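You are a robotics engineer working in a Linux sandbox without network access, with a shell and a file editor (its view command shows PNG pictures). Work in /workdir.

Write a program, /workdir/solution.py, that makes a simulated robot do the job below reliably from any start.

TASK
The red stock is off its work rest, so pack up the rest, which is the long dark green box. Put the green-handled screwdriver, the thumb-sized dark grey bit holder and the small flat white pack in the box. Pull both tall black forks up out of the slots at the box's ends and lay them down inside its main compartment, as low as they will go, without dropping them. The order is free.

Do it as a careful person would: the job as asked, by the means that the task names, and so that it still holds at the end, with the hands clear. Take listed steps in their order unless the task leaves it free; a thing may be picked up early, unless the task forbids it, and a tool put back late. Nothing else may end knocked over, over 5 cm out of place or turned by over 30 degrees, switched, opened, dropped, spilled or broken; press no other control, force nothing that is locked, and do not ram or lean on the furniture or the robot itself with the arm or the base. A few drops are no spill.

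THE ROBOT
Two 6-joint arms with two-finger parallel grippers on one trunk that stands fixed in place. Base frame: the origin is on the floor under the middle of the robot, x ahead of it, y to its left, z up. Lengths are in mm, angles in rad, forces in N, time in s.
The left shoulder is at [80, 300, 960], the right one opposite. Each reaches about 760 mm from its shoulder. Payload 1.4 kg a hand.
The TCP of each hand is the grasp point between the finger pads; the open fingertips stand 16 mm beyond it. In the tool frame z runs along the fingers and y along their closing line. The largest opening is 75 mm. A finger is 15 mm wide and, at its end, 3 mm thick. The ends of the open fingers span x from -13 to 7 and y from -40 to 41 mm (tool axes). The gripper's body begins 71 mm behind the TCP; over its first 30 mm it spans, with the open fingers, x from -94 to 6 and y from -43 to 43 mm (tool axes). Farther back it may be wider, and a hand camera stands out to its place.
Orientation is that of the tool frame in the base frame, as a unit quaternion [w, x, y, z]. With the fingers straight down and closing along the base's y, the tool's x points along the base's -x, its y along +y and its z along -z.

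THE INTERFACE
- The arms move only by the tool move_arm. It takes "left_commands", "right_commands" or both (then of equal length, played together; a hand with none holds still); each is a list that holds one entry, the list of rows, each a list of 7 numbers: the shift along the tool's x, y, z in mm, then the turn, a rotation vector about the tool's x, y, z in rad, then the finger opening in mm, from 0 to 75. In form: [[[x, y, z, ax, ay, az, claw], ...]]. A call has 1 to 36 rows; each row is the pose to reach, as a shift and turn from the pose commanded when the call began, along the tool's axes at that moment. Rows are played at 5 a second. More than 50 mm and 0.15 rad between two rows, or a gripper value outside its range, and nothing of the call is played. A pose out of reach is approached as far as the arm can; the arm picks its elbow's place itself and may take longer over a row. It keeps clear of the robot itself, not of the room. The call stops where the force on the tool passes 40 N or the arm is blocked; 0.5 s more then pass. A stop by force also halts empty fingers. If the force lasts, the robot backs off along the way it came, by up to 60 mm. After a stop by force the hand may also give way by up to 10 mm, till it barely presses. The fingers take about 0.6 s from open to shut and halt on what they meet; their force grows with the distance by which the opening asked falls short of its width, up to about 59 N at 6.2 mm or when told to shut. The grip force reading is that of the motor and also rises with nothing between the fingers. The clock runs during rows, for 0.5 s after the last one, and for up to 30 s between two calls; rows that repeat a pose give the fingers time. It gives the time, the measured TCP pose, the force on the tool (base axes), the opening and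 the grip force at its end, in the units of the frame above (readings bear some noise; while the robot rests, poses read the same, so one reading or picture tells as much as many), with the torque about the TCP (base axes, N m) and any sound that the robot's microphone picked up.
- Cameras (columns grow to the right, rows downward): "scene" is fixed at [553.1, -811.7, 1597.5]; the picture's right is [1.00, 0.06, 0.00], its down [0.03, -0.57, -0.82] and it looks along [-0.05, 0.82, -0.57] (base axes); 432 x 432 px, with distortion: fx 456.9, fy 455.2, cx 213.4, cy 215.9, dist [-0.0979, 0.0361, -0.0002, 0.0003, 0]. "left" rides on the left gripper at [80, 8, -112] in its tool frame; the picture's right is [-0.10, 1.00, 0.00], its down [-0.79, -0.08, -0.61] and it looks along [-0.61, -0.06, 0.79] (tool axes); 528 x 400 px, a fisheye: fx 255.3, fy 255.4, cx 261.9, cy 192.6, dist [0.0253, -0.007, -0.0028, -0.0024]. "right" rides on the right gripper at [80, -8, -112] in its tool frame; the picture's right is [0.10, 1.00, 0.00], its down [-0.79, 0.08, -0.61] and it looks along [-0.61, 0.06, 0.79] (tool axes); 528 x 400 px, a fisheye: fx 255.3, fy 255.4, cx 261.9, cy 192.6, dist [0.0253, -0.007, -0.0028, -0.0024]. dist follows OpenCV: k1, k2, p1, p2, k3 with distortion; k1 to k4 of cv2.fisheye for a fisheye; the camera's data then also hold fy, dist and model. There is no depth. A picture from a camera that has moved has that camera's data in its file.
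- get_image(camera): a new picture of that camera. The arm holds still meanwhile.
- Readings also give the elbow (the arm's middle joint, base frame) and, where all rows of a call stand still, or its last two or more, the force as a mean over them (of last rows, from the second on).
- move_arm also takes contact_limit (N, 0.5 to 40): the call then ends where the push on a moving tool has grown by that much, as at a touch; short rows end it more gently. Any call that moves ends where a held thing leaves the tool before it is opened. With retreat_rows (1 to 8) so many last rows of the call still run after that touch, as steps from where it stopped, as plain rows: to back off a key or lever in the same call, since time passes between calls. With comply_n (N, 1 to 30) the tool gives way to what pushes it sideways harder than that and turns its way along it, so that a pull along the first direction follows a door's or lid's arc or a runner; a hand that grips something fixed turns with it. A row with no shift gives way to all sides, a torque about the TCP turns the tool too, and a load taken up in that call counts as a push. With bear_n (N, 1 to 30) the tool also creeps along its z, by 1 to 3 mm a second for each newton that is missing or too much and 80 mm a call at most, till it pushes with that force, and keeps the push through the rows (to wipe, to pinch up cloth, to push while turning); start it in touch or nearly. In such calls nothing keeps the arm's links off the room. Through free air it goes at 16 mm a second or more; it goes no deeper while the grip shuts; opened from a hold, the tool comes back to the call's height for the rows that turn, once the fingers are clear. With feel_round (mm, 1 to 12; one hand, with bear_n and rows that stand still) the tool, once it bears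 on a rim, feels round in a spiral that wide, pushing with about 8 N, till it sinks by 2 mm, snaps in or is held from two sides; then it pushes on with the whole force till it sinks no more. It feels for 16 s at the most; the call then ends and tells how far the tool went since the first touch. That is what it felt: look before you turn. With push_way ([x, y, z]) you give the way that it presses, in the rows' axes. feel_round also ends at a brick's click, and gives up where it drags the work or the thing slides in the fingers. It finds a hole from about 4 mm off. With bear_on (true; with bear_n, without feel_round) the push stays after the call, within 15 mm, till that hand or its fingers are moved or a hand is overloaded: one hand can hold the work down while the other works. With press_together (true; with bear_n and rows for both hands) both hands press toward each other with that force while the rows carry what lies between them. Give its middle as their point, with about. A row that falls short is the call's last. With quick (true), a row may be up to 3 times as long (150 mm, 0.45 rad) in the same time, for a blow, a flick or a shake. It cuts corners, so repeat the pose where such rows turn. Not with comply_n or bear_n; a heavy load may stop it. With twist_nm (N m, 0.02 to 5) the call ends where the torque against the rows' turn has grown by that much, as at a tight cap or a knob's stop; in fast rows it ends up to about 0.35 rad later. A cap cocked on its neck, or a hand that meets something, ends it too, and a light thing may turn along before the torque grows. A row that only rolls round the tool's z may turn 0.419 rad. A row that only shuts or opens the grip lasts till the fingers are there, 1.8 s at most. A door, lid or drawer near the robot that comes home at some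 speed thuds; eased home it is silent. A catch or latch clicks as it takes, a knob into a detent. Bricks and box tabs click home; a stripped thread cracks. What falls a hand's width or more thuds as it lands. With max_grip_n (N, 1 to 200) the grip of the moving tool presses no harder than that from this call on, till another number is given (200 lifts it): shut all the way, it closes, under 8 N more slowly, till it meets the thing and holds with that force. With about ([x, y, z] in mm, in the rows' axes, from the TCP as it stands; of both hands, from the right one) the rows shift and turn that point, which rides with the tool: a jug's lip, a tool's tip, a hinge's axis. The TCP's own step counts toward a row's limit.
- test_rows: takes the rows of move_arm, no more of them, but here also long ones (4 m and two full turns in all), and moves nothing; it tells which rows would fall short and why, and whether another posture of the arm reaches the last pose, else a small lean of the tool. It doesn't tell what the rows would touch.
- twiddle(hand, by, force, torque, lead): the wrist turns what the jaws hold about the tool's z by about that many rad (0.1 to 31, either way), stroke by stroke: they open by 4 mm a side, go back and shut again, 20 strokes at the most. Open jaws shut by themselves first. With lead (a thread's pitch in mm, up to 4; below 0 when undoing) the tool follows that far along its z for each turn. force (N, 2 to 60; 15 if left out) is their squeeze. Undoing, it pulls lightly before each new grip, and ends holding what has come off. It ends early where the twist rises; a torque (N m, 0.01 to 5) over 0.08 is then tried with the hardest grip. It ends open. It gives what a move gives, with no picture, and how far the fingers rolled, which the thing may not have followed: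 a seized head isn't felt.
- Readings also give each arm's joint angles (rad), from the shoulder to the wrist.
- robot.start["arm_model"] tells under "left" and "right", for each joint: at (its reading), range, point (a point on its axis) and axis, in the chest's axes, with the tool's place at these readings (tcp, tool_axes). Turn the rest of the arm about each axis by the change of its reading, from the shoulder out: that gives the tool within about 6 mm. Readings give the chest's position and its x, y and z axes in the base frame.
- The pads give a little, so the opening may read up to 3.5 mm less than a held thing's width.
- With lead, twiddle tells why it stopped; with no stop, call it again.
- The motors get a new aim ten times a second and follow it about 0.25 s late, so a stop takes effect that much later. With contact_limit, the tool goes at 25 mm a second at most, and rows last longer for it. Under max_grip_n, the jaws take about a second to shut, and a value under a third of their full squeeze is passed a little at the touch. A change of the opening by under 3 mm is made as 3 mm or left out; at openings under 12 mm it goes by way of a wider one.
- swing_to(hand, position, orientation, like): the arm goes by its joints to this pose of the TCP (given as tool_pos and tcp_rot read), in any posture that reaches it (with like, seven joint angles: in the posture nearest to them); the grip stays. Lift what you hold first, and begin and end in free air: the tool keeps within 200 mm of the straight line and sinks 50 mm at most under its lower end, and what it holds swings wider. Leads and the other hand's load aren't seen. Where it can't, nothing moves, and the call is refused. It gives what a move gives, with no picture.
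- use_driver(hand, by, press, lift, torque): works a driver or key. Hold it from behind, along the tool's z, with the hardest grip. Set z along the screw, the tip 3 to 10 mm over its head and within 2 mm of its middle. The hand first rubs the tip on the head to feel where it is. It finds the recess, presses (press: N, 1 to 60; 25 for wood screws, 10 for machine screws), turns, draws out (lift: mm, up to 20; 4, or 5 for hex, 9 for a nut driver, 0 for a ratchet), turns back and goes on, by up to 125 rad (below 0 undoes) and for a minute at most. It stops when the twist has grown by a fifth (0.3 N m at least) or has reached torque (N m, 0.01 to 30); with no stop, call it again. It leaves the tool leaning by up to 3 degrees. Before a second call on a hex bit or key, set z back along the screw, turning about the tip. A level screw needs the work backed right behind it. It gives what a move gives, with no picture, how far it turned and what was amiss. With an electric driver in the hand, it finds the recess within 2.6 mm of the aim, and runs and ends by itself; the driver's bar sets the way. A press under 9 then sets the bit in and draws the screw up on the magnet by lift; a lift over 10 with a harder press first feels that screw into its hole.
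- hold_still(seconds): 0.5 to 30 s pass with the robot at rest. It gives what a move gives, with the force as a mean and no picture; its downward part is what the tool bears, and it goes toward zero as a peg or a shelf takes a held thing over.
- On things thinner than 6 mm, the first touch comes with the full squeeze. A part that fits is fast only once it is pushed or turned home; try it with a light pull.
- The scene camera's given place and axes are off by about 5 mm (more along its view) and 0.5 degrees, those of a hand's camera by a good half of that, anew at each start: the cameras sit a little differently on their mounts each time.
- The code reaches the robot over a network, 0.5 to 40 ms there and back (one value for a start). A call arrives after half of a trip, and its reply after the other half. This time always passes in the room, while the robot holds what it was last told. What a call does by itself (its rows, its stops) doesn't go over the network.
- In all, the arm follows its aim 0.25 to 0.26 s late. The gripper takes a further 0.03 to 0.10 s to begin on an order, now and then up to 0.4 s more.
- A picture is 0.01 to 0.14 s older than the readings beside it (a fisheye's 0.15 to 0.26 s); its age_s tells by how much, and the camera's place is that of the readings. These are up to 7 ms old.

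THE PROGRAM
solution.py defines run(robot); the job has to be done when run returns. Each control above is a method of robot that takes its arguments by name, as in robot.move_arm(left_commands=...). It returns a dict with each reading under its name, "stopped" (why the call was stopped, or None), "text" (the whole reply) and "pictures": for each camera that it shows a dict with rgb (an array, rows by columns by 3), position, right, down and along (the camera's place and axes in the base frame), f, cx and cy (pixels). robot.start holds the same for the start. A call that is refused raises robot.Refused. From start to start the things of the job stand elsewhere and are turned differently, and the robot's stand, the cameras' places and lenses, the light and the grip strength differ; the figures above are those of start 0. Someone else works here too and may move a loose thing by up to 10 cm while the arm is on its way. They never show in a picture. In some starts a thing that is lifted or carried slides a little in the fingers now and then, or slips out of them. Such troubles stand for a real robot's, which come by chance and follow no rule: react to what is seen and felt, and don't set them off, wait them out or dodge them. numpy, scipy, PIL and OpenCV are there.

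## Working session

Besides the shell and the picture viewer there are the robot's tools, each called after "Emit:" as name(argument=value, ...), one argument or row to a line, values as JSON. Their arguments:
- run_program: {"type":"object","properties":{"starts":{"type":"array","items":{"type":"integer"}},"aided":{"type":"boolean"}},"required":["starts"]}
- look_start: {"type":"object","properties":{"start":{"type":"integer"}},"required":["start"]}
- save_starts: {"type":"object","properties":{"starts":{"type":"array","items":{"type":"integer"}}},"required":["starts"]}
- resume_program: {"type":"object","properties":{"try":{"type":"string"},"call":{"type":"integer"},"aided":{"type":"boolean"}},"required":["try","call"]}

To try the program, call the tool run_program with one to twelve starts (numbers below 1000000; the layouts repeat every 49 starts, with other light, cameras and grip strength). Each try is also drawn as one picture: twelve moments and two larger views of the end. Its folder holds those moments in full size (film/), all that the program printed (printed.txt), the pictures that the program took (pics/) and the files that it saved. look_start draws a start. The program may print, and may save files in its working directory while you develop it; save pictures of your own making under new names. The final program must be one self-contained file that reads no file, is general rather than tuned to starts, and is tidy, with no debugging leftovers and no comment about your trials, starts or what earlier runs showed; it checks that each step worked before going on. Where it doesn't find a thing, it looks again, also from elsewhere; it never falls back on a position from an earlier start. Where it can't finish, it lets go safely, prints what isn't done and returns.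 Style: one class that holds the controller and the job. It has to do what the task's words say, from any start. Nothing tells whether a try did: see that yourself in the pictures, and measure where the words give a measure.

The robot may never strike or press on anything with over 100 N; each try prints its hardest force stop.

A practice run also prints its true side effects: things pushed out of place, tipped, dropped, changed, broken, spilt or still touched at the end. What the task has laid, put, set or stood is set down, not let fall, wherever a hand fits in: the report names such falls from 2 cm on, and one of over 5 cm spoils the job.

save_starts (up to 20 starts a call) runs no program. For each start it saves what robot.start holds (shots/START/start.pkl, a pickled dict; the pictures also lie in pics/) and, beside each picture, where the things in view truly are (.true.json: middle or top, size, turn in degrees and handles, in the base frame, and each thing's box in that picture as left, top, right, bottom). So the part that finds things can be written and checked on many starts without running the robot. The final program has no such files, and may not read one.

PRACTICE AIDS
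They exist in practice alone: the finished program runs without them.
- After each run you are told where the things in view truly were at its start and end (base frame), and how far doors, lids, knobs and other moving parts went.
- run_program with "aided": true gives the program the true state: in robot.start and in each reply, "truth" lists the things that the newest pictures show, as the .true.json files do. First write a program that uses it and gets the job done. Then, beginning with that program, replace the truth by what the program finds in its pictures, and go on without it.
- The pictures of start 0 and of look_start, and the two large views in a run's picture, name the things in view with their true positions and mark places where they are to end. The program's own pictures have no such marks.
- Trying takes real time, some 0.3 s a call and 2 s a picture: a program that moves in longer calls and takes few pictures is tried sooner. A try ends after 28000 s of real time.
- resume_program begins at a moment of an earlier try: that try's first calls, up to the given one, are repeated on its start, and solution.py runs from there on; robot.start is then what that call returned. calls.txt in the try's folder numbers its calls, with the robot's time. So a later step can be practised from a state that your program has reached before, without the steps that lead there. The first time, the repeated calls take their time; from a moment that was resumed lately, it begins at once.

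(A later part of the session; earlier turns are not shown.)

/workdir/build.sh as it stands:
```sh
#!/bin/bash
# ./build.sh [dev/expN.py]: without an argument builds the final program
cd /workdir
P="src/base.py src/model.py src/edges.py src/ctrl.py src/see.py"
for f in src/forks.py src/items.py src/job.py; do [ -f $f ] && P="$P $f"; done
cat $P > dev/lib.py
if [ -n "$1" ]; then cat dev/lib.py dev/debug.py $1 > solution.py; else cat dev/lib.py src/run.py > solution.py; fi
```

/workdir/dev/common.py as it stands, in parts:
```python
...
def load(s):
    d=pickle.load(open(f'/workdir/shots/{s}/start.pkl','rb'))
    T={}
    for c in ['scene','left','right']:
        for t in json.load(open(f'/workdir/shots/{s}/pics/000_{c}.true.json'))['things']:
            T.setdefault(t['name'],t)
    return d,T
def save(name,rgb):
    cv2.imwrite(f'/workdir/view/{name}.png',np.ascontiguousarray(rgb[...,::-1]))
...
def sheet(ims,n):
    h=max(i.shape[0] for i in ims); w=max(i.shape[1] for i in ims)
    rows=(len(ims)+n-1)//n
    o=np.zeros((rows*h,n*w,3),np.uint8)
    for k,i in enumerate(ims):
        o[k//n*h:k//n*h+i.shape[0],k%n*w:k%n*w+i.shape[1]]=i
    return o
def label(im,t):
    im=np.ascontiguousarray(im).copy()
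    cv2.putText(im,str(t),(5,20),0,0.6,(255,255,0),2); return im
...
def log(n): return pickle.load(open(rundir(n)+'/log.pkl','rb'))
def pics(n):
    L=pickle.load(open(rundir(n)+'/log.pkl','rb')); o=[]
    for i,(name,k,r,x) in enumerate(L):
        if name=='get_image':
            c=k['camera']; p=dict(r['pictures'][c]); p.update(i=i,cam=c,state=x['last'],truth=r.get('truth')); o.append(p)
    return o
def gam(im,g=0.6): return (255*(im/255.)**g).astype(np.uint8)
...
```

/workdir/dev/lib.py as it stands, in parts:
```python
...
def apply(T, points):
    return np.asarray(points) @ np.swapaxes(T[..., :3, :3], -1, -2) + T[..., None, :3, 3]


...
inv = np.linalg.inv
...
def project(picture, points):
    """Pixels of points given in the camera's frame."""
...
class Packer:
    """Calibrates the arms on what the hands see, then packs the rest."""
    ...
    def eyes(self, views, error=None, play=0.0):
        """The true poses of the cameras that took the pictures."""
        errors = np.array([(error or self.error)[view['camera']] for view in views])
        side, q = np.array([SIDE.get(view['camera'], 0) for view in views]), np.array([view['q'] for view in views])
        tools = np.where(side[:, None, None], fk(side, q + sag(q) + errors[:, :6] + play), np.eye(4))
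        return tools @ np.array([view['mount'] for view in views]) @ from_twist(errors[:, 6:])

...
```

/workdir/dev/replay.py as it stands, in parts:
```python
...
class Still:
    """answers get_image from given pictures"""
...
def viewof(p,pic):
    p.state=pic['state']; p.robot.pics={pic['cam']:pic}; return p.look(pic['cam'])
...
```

```bash
cd /workdir; cat src/see.py src/forks.py
```

```text
    # Seeing

    def look(self, camera):
        """A new picture with all that is needed to measure in it."""
        if camera in SIDE:
            self.call('hold_still', seconds=0.7)
        view = dict(self.call('get_image', camera=camera)['pictures'][camera], camera=camera, q=np.zeros(6))
        view['mount'] = shift(*view['position'])
        view['mount'][:3, :3] = Rotation.from_matrix(np.c_[view['right'], view['down'], view['along']]).as_matrix()
        if camera in SIDE:
            view['q'] = self.reading(camera)
            view['mount'] = inv(fk(SIDE[camera], view['q'])) @ view['mount']
        view['grey'] = 255 * (view['rgb'].mean(2).astype(np.float32) / 255) ** 0.65
        smooth = cv2.GaussianBlur(view['grey'], (0, 0), 0.7)
        view['slope'] = np.dstack([cv2.Sobel(smooth, -1, 1, 0), cv2.Sobel(smooth, -1, 0, 1)]) / 8
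        view['mask'] = self.unhidden(view)
        return view

    def eyes(self, views, error=None, play=0.0):
        """The true poses of the cameras that took the pictures."""
        errors = np.array([(error or self.error)[view['camera']] for view in views])
        side, q = np.array([SIDE.get(view['camera'], 0) for view in views]), np.array([view['q'] for view in views])
        tools = np.where(side[:, None, None], fk(side, q + sag(q) + errors[:, :6] + play), np.eye(4))
        return tools @ np.array([view['mount'] for view in views]) @ from_twist(errors[:, 6:])

    def unhidden(self, view):
        """The part of a picture that lies within the lens's circle and shows no part of the robot."""
        mask = np.zeros(view['grey'].shape, np.uint8)
        cv2.circle(mask, (int(view['cx']), int(view['cy'])), 288, 1, -1)
        to_eye = inv(self.eyes([view])[0])
        for hand in SIDE:
            for part in hand_parts(self.width(hand)):
                hide(view, mask, apply(to_eye @ self.pose(hand), part))
            for middle, radius in zip(apply(to_eye, self.balls(hand, self.joints(hand))), BALLS[:, 4]):
                if middle[2] > 2 * radius:
                    size = 1.2 * view['f'] * radius / np.linalg.norm(middle)
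                    cv2.circle(mask, project(view, middle).astype(int).tolist(), int(size), 0, -1)
        return cv2.erode(mask, np.ones((11, 11)), borderValue=0)

    def fit(self, views, pose, edges, freedom, reaches=(6, 3, 2), matches=None):
        """A thing's pose refined on its edges, and the share of them that show.

        With rays matched between the pictures, the errors of arms and cameras are fitted as well."""
        known = np.concatenate(list(self.error.values()))
        spread = np.r_[np.array(freedom) + 1e-6, np.tile(PLAY, len(views)), np.concatenate(list(CAMERAS.values()))]
        spread = spread[:None if matches else -len(known)]

        def unpack(x):
            error = dict(zip(CAMERAS, (x[-len(known):] if matches else known).reshape(-1, 12)))
            return pose @ from_twist(x[:6]), self.eyes(views, error, x[6:6 + 6 * len(views)].reshape(-1, 6)), error

        def residuals(x):
            T, eyes, _ = unpack(x)
            misses = [0.5 * edge_miss((inv(eyes) @ T)[owners], *found)] if len(owners) else []
            return 255 * np.concatenate(misses + ([ray_miss(eyes[matches[0]], matches[1])] if matches else [[]]))

        x, owners, expected = np.zeros(len(spread)), [], 1
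        if matches:
            x = least_squares(residuals, x, spread, (16, 8, 4, 2, 1))
        for reach in reaches:
            T, eyes, _ = unpack(x)
            seen = [find_edges(view, inv(eye) @ T, edges, reach) for view, eye in zip(views, eyes)]
            owners = np.repeat(np.arange(len(views)), [len(rays) for _, rays, _ in seen])
            found = [np.concatenate([each[k] for each in seen]) for k in (0, 1)]
            expected = sum(each[2] for each in seen)
            if len(owners) < 10:
                return pose, 0.0
            x = least_squares(residuals, x, spread, (reach / 3, reach / 4))
        T, _, self.error = unpack(x)
        return T, (abs(residuals(x)[:len(owners)]) < 0.6).sum() / expected

    def hunt(self, views, pose, edges, reach, spans=(1.5, 4), size=240):
        """The pose within `reach` of the given one whose outline stands out best."""
        to_eyes = inv(self.eyes(views))

        def score(twists):
            poses = pose @ from_twist(twists)
            return sum(contrast(view, T @ poses, edges, spans) for view, T in zip(views, to_eyes))

        return pose @ from_twist(search(score, -np.array(reach), reach, size)[0])

    def rest_edges(self):
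        forks = np.concatenate([BOX_EDGES[:0]] + [moved(T, SHAPES[name]['edges']) for name, T in self.standing.items()])
        return np.r_[BOX_EDGES, forks[forks[:, 0, 2] > RIM + 5]]

    def find_box(self):
        """Finds the box roughly, anywhere on the bench ahead, from the scene camera."""
        views, edges = [self.look('scene')], self.rest_edges()
        self.box = self.hunt(views, shift(620, 0, BENCH), edges[::4], (200, 350, 0, 0, 0, 0.4), (3, 8), 1000)
        self.box = self.hunt(views, self.box, edges[::2], (60, 60, 0, 0, 0, 0.2), size=600)
        self.box, share = self.fit(views, self.box, edges, (10, 10, 0, 0, 0, 0.03), (4, 2))
        return share

    def vantage(self, hand, eye, target, room=35.0):
        """Brings a hand's camera close to `eye`, with `target` in the clear; both are in the box frame."""
        def score(q):
            T = fk(SIDE[hand], q)
            camera = inv(self.box) @ T @ shift(80, 0, -112)
            aim = unit(apply(inv(camera), [target])[:, 0]) @ unit(np.array([-0.25, 0, 1]))
            clear, slack = self.room(hand, T, 75.0)
            return (-np.linalg.norm(camera[:, :3, 3] - eye, axis=1) - 900 * (1 - aim)
                    + 10 * np.minimum(clear - room, 0) + 30 * np.minimum(slack - 6, 0))

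        q, _ = search(score, *(np.array([[-50, -30, 35, -80, 15, -112], [70, 80, 150, 80, 165, 112]]) * DEG))
        self.go(hand, fk(SIDE[hand], q), room)
        return self.look(hand)

    def calibrate(self):
        """Shows each hand's camera the room in unlike postures and fits the errors of arms and cameras."""
        views, points, pairs, rays = [], [], [], []

        def add(view):
            views.append(view)
            points.append(features(view))
            for i, other in enumerate(points[:-1]):
                rays.extend(match(other, points[-1]))
                pairs.extend([(i, len(points) - 1)] * (len(rays) - len(pairs)))

        def fit(views, reaches):
            return self.fit(views, self.box, self.rest_edges(), (20, 20, 2, 0, 0, 0.05), reaches,
                            (np.array(pairs), np.array(rays)))

        for hand, side in SIDE.items():
            for posture in POSTURES:
                self.go(hand, fk(side, posture), 45)
                add(self.look(hand))
            fit(views, ())
            self.box = self.hunt(views, self.box, self.rest_edges()[::3], (50, 50, 0, 0, 0, 0.05))
            for y in (20, 130):
                add(self.vantage(hand, (-180, side * y, 290), (0, side * (100 - 2 * y), 20), 45))
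            self.park(hand)
        self.box, share = fit(views + [self.look('scene')], (8, 5, 3, 2))
        return views, share

    def find_cans(self, views):
        """Finds the cans in the box, the clearer one first, and hides it from the search for the other."""
        views = [dict(view, mask=view['mask'].copy()) for view in views]
        missing = set(CANS)
        while missing:
            found = {}
            for name in missing:
                lying = shift(z=CANS[name][0][1]) @ turn('y', np.pi / 2)
                edges = moved(lying, SHAPES[name]['edges'])
                pose = self.hunt(views, self.box @ shift(z=FLOOR), edges[::3], (80, 200, 0, 0, 0, np.pi), (2, 6), 600)
                pose, share = self.fit(views, pose, edges, (3, 3, 0.5, 0, 0, 0.05), (4, 2))
                found[name] = share, pose @ lying
            name = max(found, key=lambda name: found[name][0])
            share, pose = found[name]
            if share < 0.15:
                break
            missing.remove(name)
            self.packed[name] = inv(self.box) @ pose
            for view, eye in zip(views, self.eyes(views)):
                hide(view, view['mask'], apply(inv(eye) @ pose, 1.15 * SHAPES[name]['outer']))
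        self.map_box()

    # The forks

    def resting_places(self, name, way):
        """The lowest poses, from the near wall to the far one, in which a fork lies steadily with its prongs
        toward `way` times y, even if it lands a little off; and a cost for the height of each."""
        shape = SHAPES[name]
        points = np.r_[shape['outer'], shape['inner']] - [0, 0, FORK_MIDDLE]
        roll, pitch = np.mgrid[-8:17:4, -18:18.1:1.5].reshape(2, -1) * DEG
        tilts = turn('x', pitch) @ turn('y', roll) @ turn('x', -way * np.pi / 2)
        swollen, walls = ndimage.maximum_filter(self.ground, 5), distance_field(BOX_HEIGHTS)
        found = {}
        for yaw in np.arange(-12, 13, 4) * DEG:
            turned = turn('z', yaw) @ tilts
            offsets = apply(turned, points)
            i, j = cells(offsets)
            for x, y in itertools.product(range(-40, 41, 10), range(-130, 131, 5)):
                if abs(x) + abs(offsets[..., 0]).max(1).min() > 100:
                    continue
                at = i + int(x / CELL), j + int(y / CELL)
                heights = (swollen[at] - offsets[..., 2]).max(1)
                leaning = [(heights + off * turned[:, 2, 0]).argmin() for off in (-8, 8)]
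                cost = (2 * heights + offsets[..., 2].max(1))[leaning].max() / 3 + 10 * abs(yaw)
                if cost < found.get(x, (140,))[0] + 4:
                    heights = (self.ground[at] - offsets[..., 2]).max(1)
                    best = heights.argmin()
                    pose = shift(x, y, heights[best]) @ turned[best] @ shift(z=-FORK_MIDDLE)
                    swept = apply(shift(z=8) @ tilted(pose, way, np.arange(0, 50, 15) * DEG), shape['outer'])
                    cost += 4 * max(6 - field_distance(walls, swept).min(), 0)
                    cost += 0.5 * (8 - min(field_distance(self.field, swept[0]).min(), 8))
                    if cost < found.get(x, (140,))[0]:
                        found[x] = cost, pose
        return [np.array([found[x][k] for x in sorted(found)]) for k in (1, 0)]

    def plan_release(self, hand, name, places, grasp=None, slot=None):
        """Chooses one of the places, the grasp unless it is given, and the way to lay a fork down.

        No hand fits over a flat fork that far out. So its far edge is set down first; then the jaws open and
        the near edge rides down the lower finger, which goes as deep as the wall allows."""
        rests, costs = places
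        way, outline = np.sign(rests[0, 1, 2]), SHAPES[name]['outer'][:, ::2]
        half = np.array(FORKS[name], float)
        flank = half[:half[:, 1].argmax() + 1]

        def poses(X):
            which, up, out, dip, first, last = X[:, :6].T
            rest = self.box @ rests[which.astype(int)]
            held = shift(-out, 0, up) @ turn('y', dip - np.pi / 2) @ DOWN if grasp is None else grasp + 0 * rest
            touch = tilted(rest, way, first) @ held
            crossing = held[:, 2, 3] - (held[:, 0, 3] + 54) * held[:, 2, 2] / held[:, 0, 2]
            edge = shift(-np.interp(crossing, flank[:, 1], flank[:, 0]), way * FORK_THICK / 2, crossing)
            free = from_twist(np.c_[0 * X[:, :3], X[:, 6:]]) @ touch
            free[:, :3, 3] = (tilted(rest, way, last) @ edge)[:, :3, 3]
            return held, touch, free @ shift(3, -way * 37.5, -16)

        def score(X):
            held, touch, free = poses(X)
            stages = [(shift(z=20) @ touch, 25), (touch, 25), (between(touch, free, 3)[1], 50), (free, 75),
                      (free @ shift(z=-15), 75)]
            if slot is not None:
                taking = self.box @ slot @ held
                stages += [(taking @ shift(z=-40), 75), (taking, 75), (shift(z=PULL) @ taking, 25)]
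            clear, slack = np.min([self.room(hand, T, opening, skip=[name]) for T, opening in stages], 0)
            pads = apply(held, [[-3, 0, 10], [-3, 0, -5]])[:, :, None, ::2]
            inset = np.linalg.norm(pads - outline, axis=-1).min(-1)
            inset *= np.where(np.linalg.norm(pads - SHAPES[name]['inner'][:, ::2], axis=-1).min(-1) < 9, 1, -1)
            grip = 2 * np.minimum(inset.min(1) - 12, 0) + 4 * np.minimum(-66 - apply(held, PALM)[..., 0].max(1), 0)
            return (4 * np.minimum(clear - 8, 0) + 2 * np.minimum(slack - 4, 0) + grip * (grasp is None)
                    - costs[X[:, 0].astype(int)] - X[:, 5] / DEG - X[:, 4] / DEG / 10 - 3 * np.linalg.norm(X[:, 6:], axis=1))

        low = [0, 30, 15, -30 * DEG, 15 * DEG, 4 * DEG] + [-0.4] * 3
        high = [len(rests) - 0.01, 160, 42, 45 * DEG, 65 * DEG, 50 * DEG] + [0.4] * 3
        X, value = search(score, low, high, 240, 36)
        held, touch, free = (T[0] for T in poses(X[None]))
        return {'hand': hand, 'places': places, 'rest': rests[int(X[0])], 'grasp': held, 'touch': touch, 'free': free,
                'value': value, 'X': X}
```

```bash
cd /workdir; for f in debug exp2 exp4 mock t23 common replay; do echo "#### $f"; cat dev/$f.py; done; ls runs runs/010*; ls view | head -100
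```

```text
#### debug


import copy, pickle, time, traceback
np.set_printoptions(precision=1, suppress=True, linewidth=200)


class Debug(Packer):
    def __init__(self, robot):
        self.log = [('start', {}, robot.start, None)]
        self.clock = time.time()
        self.notes = {}
        super().__init__(robot)

    def call(self, name, **arguments):
        reply = super().call(name, **arguments)
        self.log.append((name, arguments, reply, dict(last={a: b for a, b in self.state.items() if a not in ('pictures', 'truth')},
                        error={h: e.copy() for h, e in self.error.items()}, box=self.box.copy(), blocks=dict(self.blocks), own=self.own())))
        head = '%3d %4.0fs' % (len(self.log) - 1, time.time() - self.clock)
        if name == 'move_arm':
            h = 'left' if 'left_commands' in arguments else 'right'
            odd = [l for l in reply['text'].split('\n') if not l.startswith(('time', 'left_', 'right_', 'chest', 'left joints', 'right joints'))]
            print(head, h[0], 'n', len(arguments[h + '_commands'][0]), 'at', (inv(self.box) @ self.pose(h))[:3, 3], 'q', np.round(self.joints(h) / DEG), 'F', reply[h + '_wrist_force'],
                  'w', reply[h + '_grip_width'], reply[h + '_grip_force'], reply['stopped'] or '', odd or '')
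        else:
            print(head, name, arguments)
        return reply

    def own(self):
        return copy.deepcopy({k: v for k, v in self.__dict__.items() if k not in ('robot', 'state', 'log', 'clock', 'notes', 'field', 'ground')})

    def restore(self, folder, call):
        import glob
        x = pickle.load(open(glob.glob(f'/workdir/runs/{folder}/log.pkl')[0], 'rb'))
        self.log = x[:call + 1]
        x = x[min(call + 1, len(x) - 1)][3]
        self.__dict__.update(x.get('own') or {k: x[k] for k in ('error', 'box', 'blocks')})
        self.map_box()

    def where(self, *names):
        truth = next(r['truth'] for _, _, r, _ in self.log[::-1] if r.get('truth'))
        box = np.array(self.truth('range box')['centre']) * [1, 1, 0] + [0, 0, 900]
        for t in truth:
            if any(n in t['name'] for n in names):
                print('   = %-20s' % t['name'], np.array(t['centre']) - (box if 'box' not in t['name'] else 0), {k: t[k] for k in ('yaw', 'tilt', 'foot_top_z', 'now') if k in t})

    def note(self, name, *values):
        self.notes.setdefault(name, []).append((len(self.log) - 1,) + values)
        print('   #', name, *values)

    def truth(self, name):
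        for _, _, reply, _ in self.log[::-1]:
            for t in reply.get('truth') or []:
                if name in t['name']:
                    return t

    def dump(self):
        pickle.dump(self.log, open('log.pkl', 'wb'))
        pickle.dump(self.notes, open('notes.pkl', 'wb'))
#### exp2


def rest_at(x, y, yaw, z, way=1):
    return shift(x, y, z + 12.5) @ turn('z', yaw * DEG) @ turn('x', -way * np.pi / 2)


def run(robot):
    p = Debug(robot)
    try:
        p.note('box', p.find_box(), to_twist(p.box))
        p.blocks.update(strip=(shift(-220), np.array([85, 400, 55])), left=(shift(0, 700), np.array([300, 350, 100])), right=(shift(0, -750), np.array([300, 350, 100])))
        for h in SIDE:
            T = p.pose(h); p.line(h, shift(-15, 0, max(1010 - T[2, 3], 0)) @ T)
        p.park('right')
        views, share = p.calibrate()
        p.note('cal', share, to_twist(p.box), {k: np.r_[e[:6] / DEG, e[6:9]] for k, e in p.error.items()})
        close = [v for v, e in zip(views, inv(p.box) @ p.eyes(views)) if e[0, 3] > -340]
        p.find_cans(close)
        p.note('cans', {k: (T[:3, 3], np.arctan2(T[1, 2], T[0, 2]) / DEG) for k, T in p.packed.items()})
        for name, hand, rest in (('wide fork', 'left', rest_at(-28, -222, -6, 12)), ('narrow fork', 'right', rest_at(-28, -222, -6, 37) @ turn('x', 4 * DEG))):
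            plan = p.plan_release(hand, name, rest); p.note('plan', plan['X'] * [1, 1, 57.3, 57.3, 57.3, 1, 57.3, 57.3, 57.3], plan['value'])
            G = plan['grasp']
            p.go(hand, p.box @ p.standing[name] @ G @ shift(z=-60))
            v = p.look(hand); B, share = p.fit([v], p.box, p.rest_edges(), (3, 3, 2, 0, 0, 0.005)); p.note('refit', share, to_twist(inv(p.box) @ B))
            slot = p.box @ p.standing[name] @ G
            p.line(hand, slot, pace=12); p.settle(hand, slot)
            p.grip(hand, 0)
            p.look(hand); p.note('true', p.truth(name))
            p.line(hand, shift(z=PULL / 2) @ slot, pace=8)
            p.line(hand, shift(z=PULL) @ slot, pace=8)
            del p.standing[name]
            V = [p.look(hand), p.look('scene')]
            F, share = p.fit(V, p.pose(hand) @ inv(G), SHAPES[name]['edges'], (4, 2, 4, 0.02, 0.1, 0.02))
            p.note('held', share, to_twist(G @ inv(p.pose(hand)) @ F) * [1, 1, 1, 57.3, 57.3, 57.3], p.truth(name), apply(F, [[0, 0, 112]]))
            p.load[hand] = apply(inv(G), SHAPES[name]['outer'])
            over, short = p.plan_descent(hand, name, plan)
            p.go(hand, over); p.look('scene'); p.note('true', p.truth(name))
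            p.line(hand, short, pace=8); p.settle(hand, short)
            p.line(hand, plan['touch'], pace=5); p.note('touch miss', (p.pose(hand) - plan['touch'])[:3, 3])
            p.look(hand); p.look('scene'); p.note('true', p.truth(name), p.truth('oil'))
            p.play(hand, p.pose(hand)[None] @ shift(z=0.1), pace=0.03, opening=None) if 0 else None
            p.grip(hand, 40); p.load[hand] = p.load[hand][:0]
            p.line(hand, plan['free'], opening=75, pace=6); p.note('free miss', (p.pose(hand) - plan['free'])[:3, 3])
            p.look(hand); p.look('scene'); p.note('true', p.truth(name))
            p.line(hand, plan['free'] @ shift(z=-30), pace=5)
            p.look(hand); p.look('scene'); p.note('true', p.truth(name), p.truth('oil'))
            p.packed[name] = rest; p.map_box()
            p.line(hand, shift(z=30) @ plan['free'] @ shift(z=-70), pace=15)
            p.vantage(hand, (-150, 0, 290), (0, -80, 20))
            p.park(hand)
    except Exception:
        traceback.print_exc()
    p.dump()
#### exp4


def nudge(p, hand, name, point, way, distance):
    point, way = np.array(point, float), np.array(way, float)
    moved_field = distance_field(height_map({**p.packed, name: shift(*(way * distance)) @ p.packed[name]}))
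    def poses(X):
        return p.box @ shift(*point) @ turn('z', X[:, 0]) @ turn('y', np.pi / 2 + X[:, 1]) @ turn('z', X[:, 2]) @ shift(3, 0, -13)
    def score(X):
        T = poses(X)
        a = p.room(hand, shift(*(-way * 14)) @ T, 0.0)
        up = p.room(hand, shift(*(-way * 14)) @ T @ shift(z=-50), 0.0)
        field, p.field = p.field, moved_field
        b = p.room(hand, shift(*(way * (distance - 14))) @ T, 0.0)
        p.field = field
        clear, slack = np.min([a, up, b], 0)
        return np.minimum(clear, 12) + 0.5 * np.minimum(slack - 8, 0)
    X, value = search(score, (-1.2, 0.3, -2), (1.2, 1.4, 2))
    print('nudge', name, X / DEG, value)
    T = poses(X[None])[0]
    start = shift(*(-way * 14)) @ T
    p.go(hand, start @ shift(z=-70), 12)
    print(p.glide(hand, start, tries=3))
    names = ('degreaser', 'oil ', 'jag', 'range box')
    for d in (distance / 2, distance):
        print(p.glide(hand, shift(*(way * (d - 5))) @ T, step=10, pace=4, tries=3))
        p.look('scene'); p.where(*names)
    p.look(hand)
    p.packed[name] = shift(*(way * distance)) @ p.packed[name]; p.map_box()
    back = shift(*(way * (distance - 18))) @ T
    p.glide(hand, back, tries=2)
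    p.glide(hand, back @ shift(z=-70))


def run(robot):
    p = Debug(robot)
    try:
        p.restore('010_*', 50)
        hand = 'left'
        p.packed = {'degreaser': shift(24.8, 1.6, 38) @ turn('z', 26 * DEG) @ turn('y', np.pi / 2), 'oil can': shift(0, 112.5, 42.9) @ turn('z', -93 * DEG) @ turn('y', np.pi / 2)}
        p.map_box()
        p.grip(hand, 0)
        n = np.array([-np.sin(26 * DEG), np.cos(26 * DEG), 0])
        nudge(p, hand, 'degreaser', (14, -32, 42), n, 28)
        p.vantage(hand, (-150, 0, 290), (0, 0, 20))
        p.look('scene'); p.where('degreaser', 'oil ', 'jag', 'range box')
    except Exception:
        traceback.print_exc()
    p.dump()
#### mock
"""kinematic stand-in for the robot: checks rows, plays them exactly"""
import sys; sys.path.insert(0,'/workdir/dev')
from lib import *
from common import load
class Mock:
    class Refused(Exception): pass
    def __init__(s,n):
        d,T=load(n); s.start=dict(d,truth=list(T.values())); s.st={k:v for k,v in d.items() if k!='pictures'}
    def reply(s): return dict(s.st,stopped=None,text='time')
    def hold_still(s,**k): return s.reply()
    def get_image(s,camera): return dict(pictures={camera:s.start['pictures'][camera]},text='taken')
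    def move_arm(s,**k):
        h='left' if 'left_commands' in k else 'right'; R=np.array(k[h+'_commands'][0]); assert len(R)<=36
        T=fk(SIDE[h],np.array(s.st[h+'_joint angles'])[JOINTS])@from_twist(np.r_[np.zeros((1,6)),R[:,:6]])
        d=to_twist(inv(T[:-1])@T[1:]); assert np.linalg.norm(d[:,:3],axis=1).max()<50 and np.linalg.norm(d[:,3:],axis=1).max()<.15,d
        q=ik(SIDE[h],T); assert (q>RANGE[:,0]).all() and (q<RANGE[:,1]).all() and (q[:,2]>BEND).all(),q/DEG
        s.st[h+'_joint angles']=list(np.insert(q[-1],2,0)); s.st[h+'_grip_width']=max(R[-1,6],20); return s.reply()
if __name__=='__main__':
    g={}; exec(compile(open('/workdir/solution.py').read(),'/workdir/solution.py','exec'),g)
    import os; os.chdir('/tmp')
    for n in sys.argv[1:]: g['run'](Mock(int(n)))
#### t23
from replay import *
import sys
d,T=load(14)
p=Packer(Still(d))
def lying(x,y,yaw,r): return shift(x,y,12+r)@turn('z',yaw*DEG)@turn('y',np.pi/2)
def desc(T): c=apply(T,[[0,0,100]])[0]; return '%s yaw %3.0f pitch %3.0f roll %3.0f'%(np.round(c),np.arctan2(-T[0,2]*np.sign(T[1,2]),abs(T[1,2]))/DEG,np.arcsin(T[2,2])/DEG,-np.arcsin(T[2,0])/DEG)
k=int(sys.argv[1])
cans=[{'degreaser':lying(24.8,1.6,26,26),'oil can':lying(0,112.5,-93,30.5)},{'degreaser':lying(14,27,20,26),'oil can':lying(6,142,-93,30.5)}][k]
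cache={}
for b in [(680,160),(680,110),(680,10),(680,-90),(630,110),(630,-40)]:
    p.box=shift(*b,900); p.packed=dict(cans); p.standing=dict(SLOTS); p.map_box()
    for name,own in (('wide fork','left'),('narrow fork','right')):
        plans=[]
        for way in (1,-1):
            key=(name,way,p.ground.sum())
            if key not in cache:
                t=time.time(); cache[key]=p.resting_places(name,way)
                if b==(680,160): print(name,way,'%.1fs'%(time.time()-t),*['\n    %s cost %.0f'%(desc(T),c) for T,c in zip(*cache[key])])
            if cache[key][1].min()>min(v[1].min() for kk,v in cache.items() if kk[0]==name and kk[2]==key[2])+20: continue
            for hand in SIDE:
                t=time.time(); P=p.plan_release(hand,name,cache[key],slot=SLOTS[name] if hand==own else None); X=P['X']; plans.append(P)
                print(b,name[0],way,hand[0],'%4.0f'%P['value'],'up %3.0f out %2.0f dip %3.0f first %2.0f last %2.0f'%(X[1],X[2],X[3]/DEG,X[4]/DEG,X[5]/DEG),desc(P['rest']),'%.0fs'%(time.time()-t),flush=True)
        P=max(plans,key=lambda P:P['value']-8*(P['hand']!=own))
        p.packed[name]=P['rest']; del p.standing[name]; p.map_box()
#### common
import pickle, json, glob, os, numpy as np, cv2
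def starts():
    return sorted(int(os.path.basename(p)) for p in glob.glob('/workdir/shots/*') if os.path.exists(p+'/start.pkl'))
def load(s):
    d=pickle.load(open(f'/workdir/shots/{s}/start.pkl','rb'))
    T={}
    for c in ['scene','left','right']:
        for t in json.load(open(f'/workdir/shots/{s}/pics/000_{c}.true.json'))['things']:
            T.setdefault(t['name'],t)
    return d,T
def save(name,rgb):
    cv2.imwrite(f'/workdir/view/{name}.png',np.ascontiguousarray(rgb[...,::-1]))
def up(rgb,k):
    return cv2.resize(rgb,None,fx=k,fy=k,interpolation=cv2.INTER_CUBIC)
def sheet(ims,n):
    h=max(i.shape[0] for i in ims); w=max(i.shape[1] for i in ims)
    rows=(len(ims)+n-1)//n
    o=np.zeros((rows*h,n*w,3),np.uint8)
    for k,i in enumerate(ims):
        o[k//n*h:k//n*h+i.shape[0],k%n*w:k%n*w+i.shape[1]]=i
    return o
def label(im,t):
    im=np.ascontiguousarray(im).copy()
    cv2.putText(im,str(t),(5,20),0,0.6,(255,255,0),2); return im
def rundir(n):
    n,_,s=str(n).partition(':'); return sorted(glob.glob(f'/workdir/runs/{int(n):03d}_'+(f'start{s}' if s else '*')))[0]
def log(n): return pickle.load(open(rundir(n)+'/log.pkl','rb'))
def pics(n):
    L=pickle.load(open(rundir(n)+'/log.pkl','rb')); o=[]
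    for i,(name,k,r,x) in enumerate(L):
        if name=='get_image':
            c=k['camera']; p=dict(r['pictures'][c]); p.update(i=i,cam=c,state=x['last'],truth=r.get('truth')); o.append(p)
    return o
def gam(im,g=0.6): return (255*(im/255.)**g).astype(np.uint8)
def grid(im,x0,y0,sx,sy,step=20):
    im=np.ascontiguousarray(im).copy()
    for x in range(-1000,1400,step):
        u=int(round((x-x0)/sx))
        if 0<=u<im.shape[1]: im[::4,u]=(255,0,0); cv2.putText(im,str(x),(u+1,10),0,0.35,(255,255,0))
        u=int(round((x-y0)/sy))
        if 0<=u<im.shape[0]: im[u,::4]=(255,0,0); cv2.putText(im,str(x),(0,u-1),0,0.35,(255,255,0))
    return im
#### replay
import time
from common import *
from lib import *
np.set_printoptions(precision=1,suppress=True,linewidth=200)
class Still:
    """answers get_image from given pictures"""
    def __init__(s,start): s.start=start; s.pics=start['pictures']
    def hold_still(s,**k): return {}
    def get_image(s,camera): return dict(pictures={camera:s.pics[camera]})
def viewof(p,pic):
    p.state=pic['state']; p.robot.pics={pic['cam']:pic}; return p.look(pic['cam'])
def show(p):
    for c,w in p.error.items(): print('  ',c,w[:6]/DEG,'mount',w[6:9],w[9:]/DEG)
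def twist(T): return to_twist(T)*[1,1,1,1/DEG,1/DEG,1/DEG]
def overlay(p,v,pose,edges,k=2,im=None,col=(255,0,0),g=.6):
    im=up(gam(v['rgb'],g),k) if im is None else im
    px,out,seen=silhouette(v,inv(p.eyes([v])[0])@pose,edges)
    for u in ((px[seen]+.5)*k-.5): cv2.circle(im,tuple(np.round(u).astype(int).tolist()),k//2,col,-1)
    return im
def tint(v):
    im=gam(v['rgb']).copy(); im[v['mask']==0,0]=160; return im
runs:
003_start13
005_start0
006_start0
007_start14
008_start14
009_start11
009_start14
009_start5
010_start14
011_start14
012_start14

runs/010_start14:
calls.txt
film
film.png
log.pkl
notes.pkl
pics
printed.txt
solution.py
a.png
b.png
s0.png
sheet0.png
sheet12.png
sheet24.png
sheet36.png
```

View /workdir/start0/pics/000_scene.png

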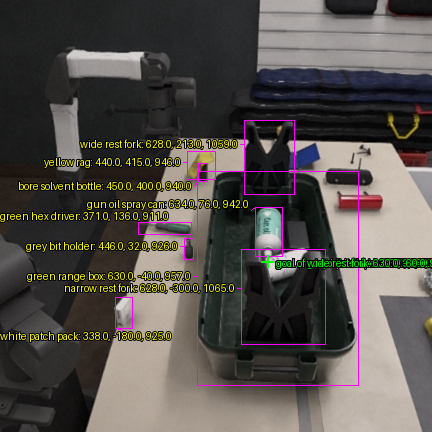

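View /workdir/runs/010_start14/film.png

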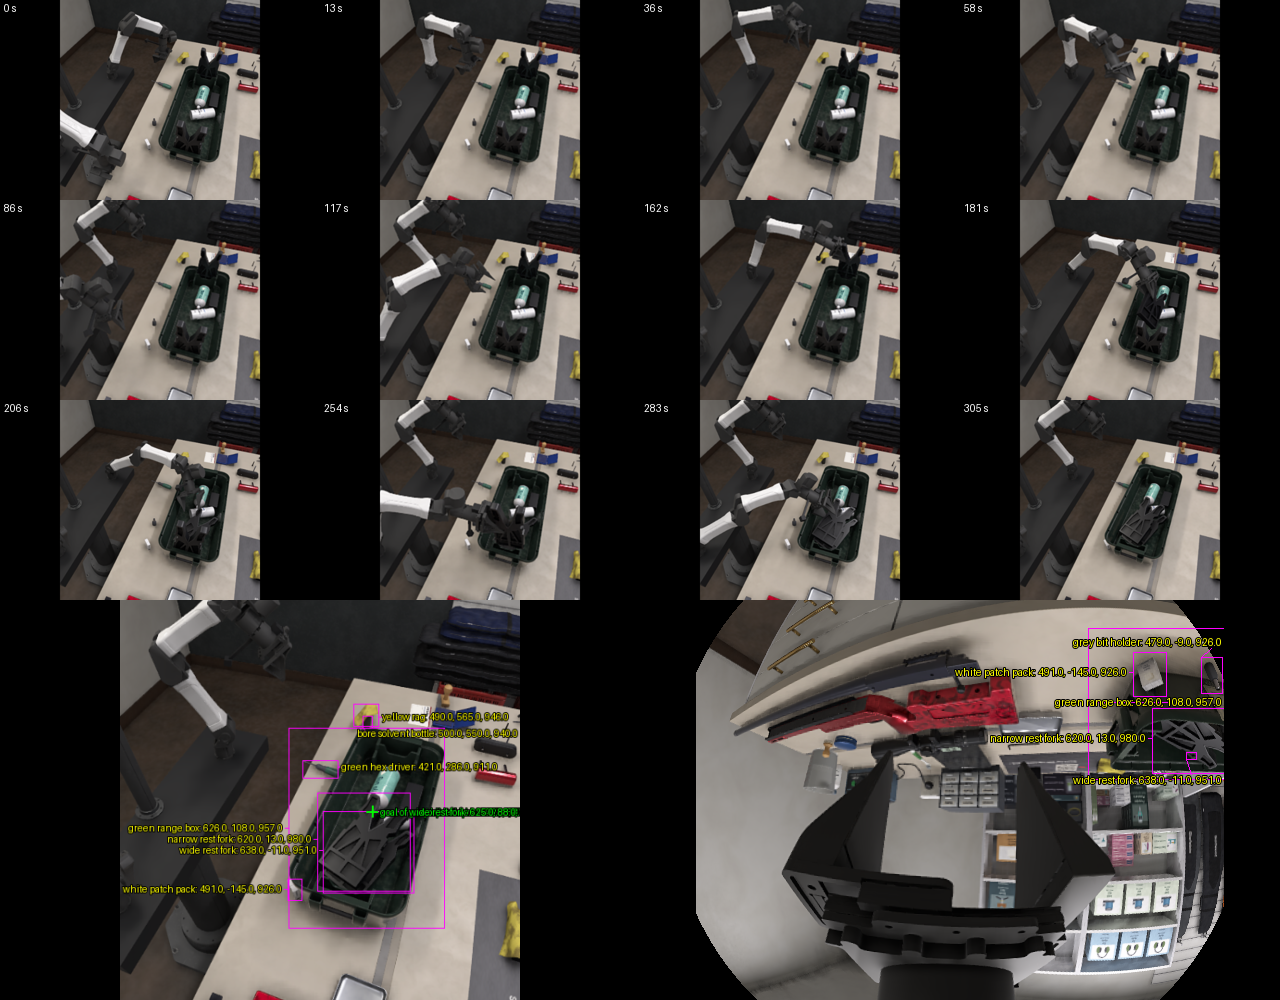

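```bash
cd /workdir; sed -n 48,140p runs/010_start14/printed.txt | cut -c1-220; python3 -c "
import json
for t in json.load(open('shots/14/pics/000_scene.true.json'))['things']: print(t)
" | cut -c1-400
```

```text
 47  116s hold_still {'seconds': 0.7}
 48  117s get_image {'camera': 'right'}
 49  125s r n 29 at [-413.3 -494.1  259.5] q [-26. -26.  86.  79.  88.  -1.] F [1.3, 0.7, 3.1] w 75.0 0.0  
 50  126s get_image {'camera': 'scene'}
   # cal 0.4699315808426359 [674.9 101.8 900.   -0.    0.   -0. ] {'left': array([ 1.5, -0.3,  1.4,  0.2,  0.4, -6.8,  1.2,  0.1, -4.4]), 'right': array([-0.8,  0.1,  1.2,  2.9,  0.5, -0.8,  0.6,  2.5,  2.1]), 'scene': a
   # cans {'degreaser': (array([24.8,  1.6, 38. ]), np.float64(-153.71272409156657)), 'oil can': (array([ -0. , 112.5,  42.9]), np.float64(-93.06366750080578))}
   # plan [123.5  39.4  19.2  45.   20.2 170.3 -12.7  18.2   2.3] -21.475592208591536
 51  165s l n 14 at [-98.  252.  194.6] q [-9.  9. 96.  5. 81. -3.] F [0.4, 0.7, 2.5] w 75.0 0.0  
 52  165s hold_still {'seconds': 0.7}
 53  166s get_image {'camera': 'left'}
   # refit 0.4864864864864865 [ 0.3 -1.7 -1.  -0.  -0.  -0. ]
 54  167s l n 8 at [-42.1 252.9 171. ] q [-8. 22. 85.  4. 82. -3.] F [-5.9, 0.2, -2.1] w 75.0 0.0  
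 55  168s l n 2 at [-41.1 252.5 173.9] q [-7. 22. 85.  3. 82. -3.] F [-1.9, 0.1, -0.6] w 75.0 0.1  
 56  170s l n 3 at [-40.9 250.9 174. ] q [-7. 22. 85.  3. 82. -3.] F [-0.7, 0.0, -0.4] w 24.6 60.2  
 57  172s hold_still {'seconds': 0.7}
 58  172s get_image {'camera': 'left'}
   # true None
 59  175s l n 8 at [-40.9 254.6 201.6] q [-8. 22. 77. 11. 82. -3.] F [-4.4, -1.7, -5.3] w 24.6 60.0  
 60  181s l n 11 at [-45.4 252.1 248.5] q [-7. 24. 62. 25. 82. -3.] F [-6.9, 0.4, -5.7] w 24.6 59.9  
 61  182s hold_still {'seconds': 0.7}
 62  183s get_image {'camera': 'left'}
 63  184s get_image {'camera': 'scene'}
   # held 0.42016806722689076 [ 0.5 -0.4 -0.6 -0.5 -1.3  0.5] None [[ 670.6  354.5 1135.1]]
 64  209s l n 20 at [-54.2 -37.2 188.1] q [15. 41. 45. 47. 78. 96.] F [-0.5, 1.8, -0.3] w 24.6 60.0  
 65  210s get_image {'camera': 'scene'}
   # true None
 66  214s l n 17 at [ -32.8 -105.6  136. ] q [ 22.  56.  30.  48.  81. 100.] F [-8.0, 3.8, -4.0] w 24.6 59.8  
 67  215s l n 2 at [ -32.8 -106.4  127.7] q [ 22.  54.  34.  45.  82. 101.] F [-2.0, 1.3, -3.9] w 24.6 59.4  
 68  216s l n 3 at [ -33.  -104.4  143.9] q [ 22.  54.  33.  46.  81. 101.] F [7.7, -3.3, 0.7] w 24.6 59.5  
 69  217s l n 3 at [ -32.8 -106.4  135.2] q [ 22.  54.  34.  45.  81. 101.] F [-0.5, 0.2, -0.5] w 24.6 60.6  
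 70  221s l n 16 at [-16.5 -98.9  94.9] q [ 20.  55.  42.  35.  81. 100.] F [0.4, -0.3, 0.4] w 24.6 60.0  
   # touch miss [ 1.5 -0.   7.4]
 71  222s hold_still {'seconds': 0.7}
 72  223s get_image {'camera': 'left'}
 73  224s get_image {'camera': 'scene'}
   # true None {'name': 'oil spray button', 'centre': [676.0, 146.0, 943.0], 'moves': 'slides', 'axis': [0.05, 1.0, 0.0], 'now': -0.0, 'shut_open': [0.0, 3.0]}
 74  225s l n 3 at [-16.  -99.9  96.4] q [ 20.  55.  42.  35.  80. 100.] F [2.7, -1.0, 0.3] w 39.7 0.6  
 75  230s l n 30 at [-19.2 -42.   90.7] q [ 12.  61.  31.  51.  63. 107.] F [-8.5, 0.4, -1.4] w 74.7 0.1  
   # free miss [ 4.7 -3.  13.5]
 76  232s hold_still {'seconds': 0.7}
 77  233s get_image {'camera': 'left'}
 78  233s get_image {'camera': 'scene'}
   # true None
 79  235s l n 9 at [-38.3 -22.9  91.5] q [ 10.  54.  41.  51.  62. 105.] F [9.3, -1.1, 1.9] w 74.7 0.0  
 80  235s hold_still {'seconds': 0.7}
 81  236s get_image {'camera': 'left'}
 82  237s get_image {'camera': 'scene'}
   # true None {'name': 'oil spray button', 'centre': [676.0, 146.0, 943.0], 'moves': 'slides', 'axis': [0.05, 1.0, 0.0], 'now': -0.0, 'shut_open': [0.0, 3.0]}
 83  240s l n 8 at [-52.9  -1.5 167.3] q [  8.  52.  28.  64.  62. 104.] F [-4.3, 0.1, -0.8] w 74.7 0.1  
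 84  247s l n 22 at [-160.5  -80.2  189.3] q [28. 39. 35. 64. 79.  3.] F [8.5, -3.9, 4.6] w 74.7 0.1  
 85  252s l n 22 at [-141.3  -75.1  175.6] q [ 38.  38.  43.  68. 101. -99.] F [2.3, -1.9, 2.7] w 74.7 0.0  
 86  252s hold_still {'seconds': 0.7}
 87  253s get_image {'camera': 'left'}
 88  258s l n 29 at [-426.4  280.9  262.2] q [-25. -25.  85.  80.  90.  -0.] F [1.5, -0.8, -0.7] w 74.7 0.0  
   # plan [103.5  37.3   0.5  29.    3.1 162.1   6.5   2.7   8.5] -66.36703996019656
 89  269s r n 18 at [ -97.2 -261.4  155.1] q [ 23.  13. 118. -41. 113.   1.] F [0.9, 0.0, 1.9] w 75.0 0.1  
 90  270s hold_still {'seconds': 0.7}
 91  270s get_image {'camera': 'right'}
   # refit 0.15333333333333332 [-1.5 -1.8  0.1  0.   0.  -0. ]
 92  272s r n 8 at [ -40.9 -260.6  154.4] q [ 20.  23. 104. -37. 111.  -0.] F [-4.8, -0.4, -0.5] w 75.0 0.1  
 93  273s r n 2 at [ -39.  -259.9  152. ] q [ 20.  24. 104. -37. 111.  -0.] F [-8.1, -2.8, -1.0] w 75.0 0.1  
 94  274s r n 2 at [ -38.  -259.   154.5] q [ 20.  24. 104. -37. 110.   0.] F [-0.1, -0.3, -0.4] w 75.0 0.0  
 95  274s r n 2 at [ -38.3 -261.1  152.5] q [ 20.  24. 104. -37. 111.   0.] F [5.1, 1.6, -0.1] w 75.0 0.0  
 96  276s r n 3 at [ -38.9 -262.7  151.1] q [ 20.  24. 104. -37. 111.  -0.] F [3.5, 2.0, -0.1] w 24.8 60.5  
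 97  278s hold_still {'seconds': 0.7}
 98  278s get_image {'camera': 'right'}
   # true None
 99  284s r n 9 at [ -39.7 -258.8  156.2] q [ 20.  23. 100. -27. 111.   1.] F [1.3, -0.2, -7.3] w 24.6 59.8  
100  289s r n 15 at [ -45.5 -261.6  248.4] q [ 20.  17.  91. -18. 110.   0.] F [1.7, -0.3, -2.3] w 24.8 60.1  
101  291s hold_still {'seconds': 0.7}
102  291s get_image {'camera': 'right'}
103  292s get_image {'camera': 'scene'}
   # held 0.3191489361702128 [ 4.5 -1.1 -3.5 -0.5 -1.4 -0.6] None [[ 664.2 -159.7 1154. ]]
104  310s r n 18 at [ -74.6 -114.5  202.4] q [ 41.  47.  39.  37. 127. -63.] F [-0.3, -1.5, -1.2] w 24.8 60.0  
105  311s get_image {'camera': 'scene'}
   # true None
106  316s r n 14 at [ -45.5 -119.4  132.7] q [ 38.  58.  31.  38. 127. -61.] F [-9.9, -8.3, -5.1] w 24.8 59.9  
107  317s r n 2 at [ -46.7 -118.8  128.3] q [ 39.  58.  32.  38. 127. -61.] F [11.6, 9.7, 1.4] w 24.8 59.9  
108  318s r n 3 at [ -47.7 -120.   135.3] q [ 39.  56.  34.  37. 127. -61.] F [-1.8, -1.3, -2.2] w 24.8 59.6  
109  320s r n 12 at [ -36.5 -119.9  113.2] q [ 38.  57.  39.  30. 127. -61.] F [-5.9, -3.9, -1.9] w 24.8 60.1  
   # touch miss [ 0.6  0.4 13.4]
110  321s hold_still {'seconds': 0.7}
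111  322s get_image {'camera': 'right'}
112  323s get_image {'camera': 'scene'}
   # true None {'name': 'oil spray button', 'centre': [674.0, 144.0, 943.0], 'moves': 'slides', 'axis': [0.06, 1.0, 0.0], 'now': -0.0, 'shut_open': [0.0, 3.0]}
113  324s r n 3 at [ -36.1 -119.6  114. ] q [ 38.  57.  39.  30. 127. -61.] F [-5.7, -4.3, -2.2] w 39.8 0.1  
114  330s r n 15 at [-36.4 -77.3 107.3] q [ 39.  61.  32.  31. 120. -60.] F [-5.4, -7.9, -3.4] w 73.0 0.0  
   # free miss [ 10.9 -11.5  14.5]
115  332s hold_still {'seconds': 0.7}
116  333s get_image {'camera': 'right'}
117  333s get_image {'camera': 'scene'}
   # true None
118  337s r n 12 at [-67.9 -70.4 108. ] q [ 42.  52.  47.  27. 119. -58.] F [13.3, 9.7, 1.8] w 72.8 0.1  
{'name': 'green hex driver', 'centre': [421.0, 286.0, 911.0], 'size': [25.0, 25.0, 142.0], 'yaw': -90.0, 'tilt': 92, 'foot_top_z': [894.0, 928.0], 'box': [197, 173, 241, 193]}
{'name': 'green range box', 'centre': [680.0, 110.0, 957.0], 'size': [619.0, 266.0, 115.0], 'yaw': -90.0, 'tilt': 0, 'foot_top_z': [900.0, 1015.0], 'box': [213, 141, 366, 362]}
{'name': 'grey bit holder', 'centre': [479.0, -9.0, 926.0], 'size': [22.0, 22.0, 52.0], 'yaw': 80.0, 'tilt': 0, 'foot_top_z': [900.0, 952.0], 'box': [199, 255, 208, 272]}
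{'name': 'white patch pack', 'centre': [493.0, -143.0, 925.0], 'size': [14.0, 36.0, 50.0], 'yaw': 45.0, 'tilt': 0, 'foot_top_z': [900.0, 950.0], 'box': [182, 300, 196, 324]}
{'name': 'narrow rest fork', 'centre': [678.0, -150.0, 1065.0], 'size': [25.0, 112.0, 231.0], 'yaw': -90.0, 'tilt': 0, 'foot_top_z': [950.0, 1181.0], 'box': [245, 258, 320, 334]}
{'name': 'wide rest fork', 'centre': [678.0, 363.0, 1059.0], 'size': [25.0, 112.0, 218.0], 'yaw': -90.0, 'tilt': 0, 'foot_top_z': [950.0, 1168.0], 'box': [295, 103, 352, 172]}
{'name': 'yellow rag', 'centre': [490.0, 565.0, 946.0], 'corners': [[538.0, 538.0, 972.0], [509.0, 614.0, 901.0], [468.0, 622.0, 909.0], [479.0, 496.0, 933.0]], 'top_z': 993.0, 'own_corners': [[479.0, 496.0, 933.0], [476.0, 615.0, 902.0], [509.0, 614.0, 901.0], [538.0, 538.0, 972.0]], 'lies_open': 0.42, 'box': [252, 112, 279, 136]}
{'name': 'bore solvent bottle', 'centre': [500.0, 550.0, 940.0], 'size': [28.0, 28.0, 81.0], 'yaw': -90.0, 'tilt': 0, 'foot_top_z': [900.0, 981.0], 'box': [262, 125, 272, 139]}
{'name': 'top tool unit drawer', 'centre': [612.0, 515.0, 779.0], 'handles': [[367.0, 515.0, 797.0]], 'moves': 'slides', 'axis': [-1.0, 0.0, 0.0], 'now': 0.0, 'shut_open': [0.0, 475.0]}
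{'name': 'job card', 'centre': [672.0, 680.0, 900.0], 'corners': [[713.0, 619.0, 900.0], [707.0, 745.0, 900.0], [631.0, 741.0, 900.0], [637.0, 615.0, 900.0]], 'top_z': 900.0, 'own_corners': [[631.0, 741.0, 900.0], [637.0, 615.0, 900.0], [713.0, 619.0, 900.0], [707.0, 745.0, 900.0]], 'lies_open': 1.0, 'box': [316, 112, 337, 134]}
{'name': 'right counter cupboard door', 'centre': [414.0, -382.0, 511.0], 'handles': [[367.0, -231.0, 747.0]], 'moves': 'turns', 'axis': [0.0, 0.0, 1.0], 'pivot': [405.0, -580.0, 509.0], 'now': 0.0, 'shut_open': [0.0, 108.0]}
{'name': 'steel parts tray', 'centre': [700.0, -370.0, 909.0], 'size': [150.0, 100.0, 18.0], 'yaw': -94.0, 'tilt': 0, 'foot_top_z': [900.0, 918.0], 'box': [227, 403, 289, 439]}
{'name': 'second tool unit drawer', 'centre': [612.0, 515.0, 635.0], 'handles': [[367.0, 515.0, 653.0]], 'moves': 'slides', 'axis': [-1.0, 0.0, 0.0], 'now': 0.0, 'shut_open': [0.0, 475.0]}
```

```bash
cd /workdir; cat > dev/t24.py <<'E'
from replay import *
L=log(10); P=pics(10)
d,T=load(14)
p=Packer(Still(d)); p.error=L[51][3]['error']; p.box=L[51][3]['box']
ims=[]
for name in ('green hex driver','grey bit holder','white patch pack'):
    c=np.array(T[name]['centre'])+[-5,-8,0]; found=[]
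    for pic in P:
        if pic['cam']=='scene' or pic['i']>60: continue
        v=viewof(p,pic); e=p.eyes([v])[0]; q=apply(inv(e),[c])[0]; u=project(v,q)
        if q[2]>0 and 30<u[0]<500 and 30<u[1]<370 and v['mask'][int(u[1]),int(u[0])]: found.append((np.linalg.norm(q),pic['i'],u,v))
    for dist,i,u,v in sorted(found,key=lambda f:f[0])[:3]:
        h=int((95 if 'driver' in name else 45)*255/dist)
        im=cv2.getRectSubPix(v['rgb'],(2*h,2*h),tuple(u)); ims.append(label(cv2.resize(gam(im,.8),(380,380),interpolation=cv2.INTER_CUBIC),'%d %d'%(i,dist)))
save('a',sheet(ims,3))
E
./build.sh dev/exp4.py; cd dev; python3 t24.py
```

```text
(no output)
```

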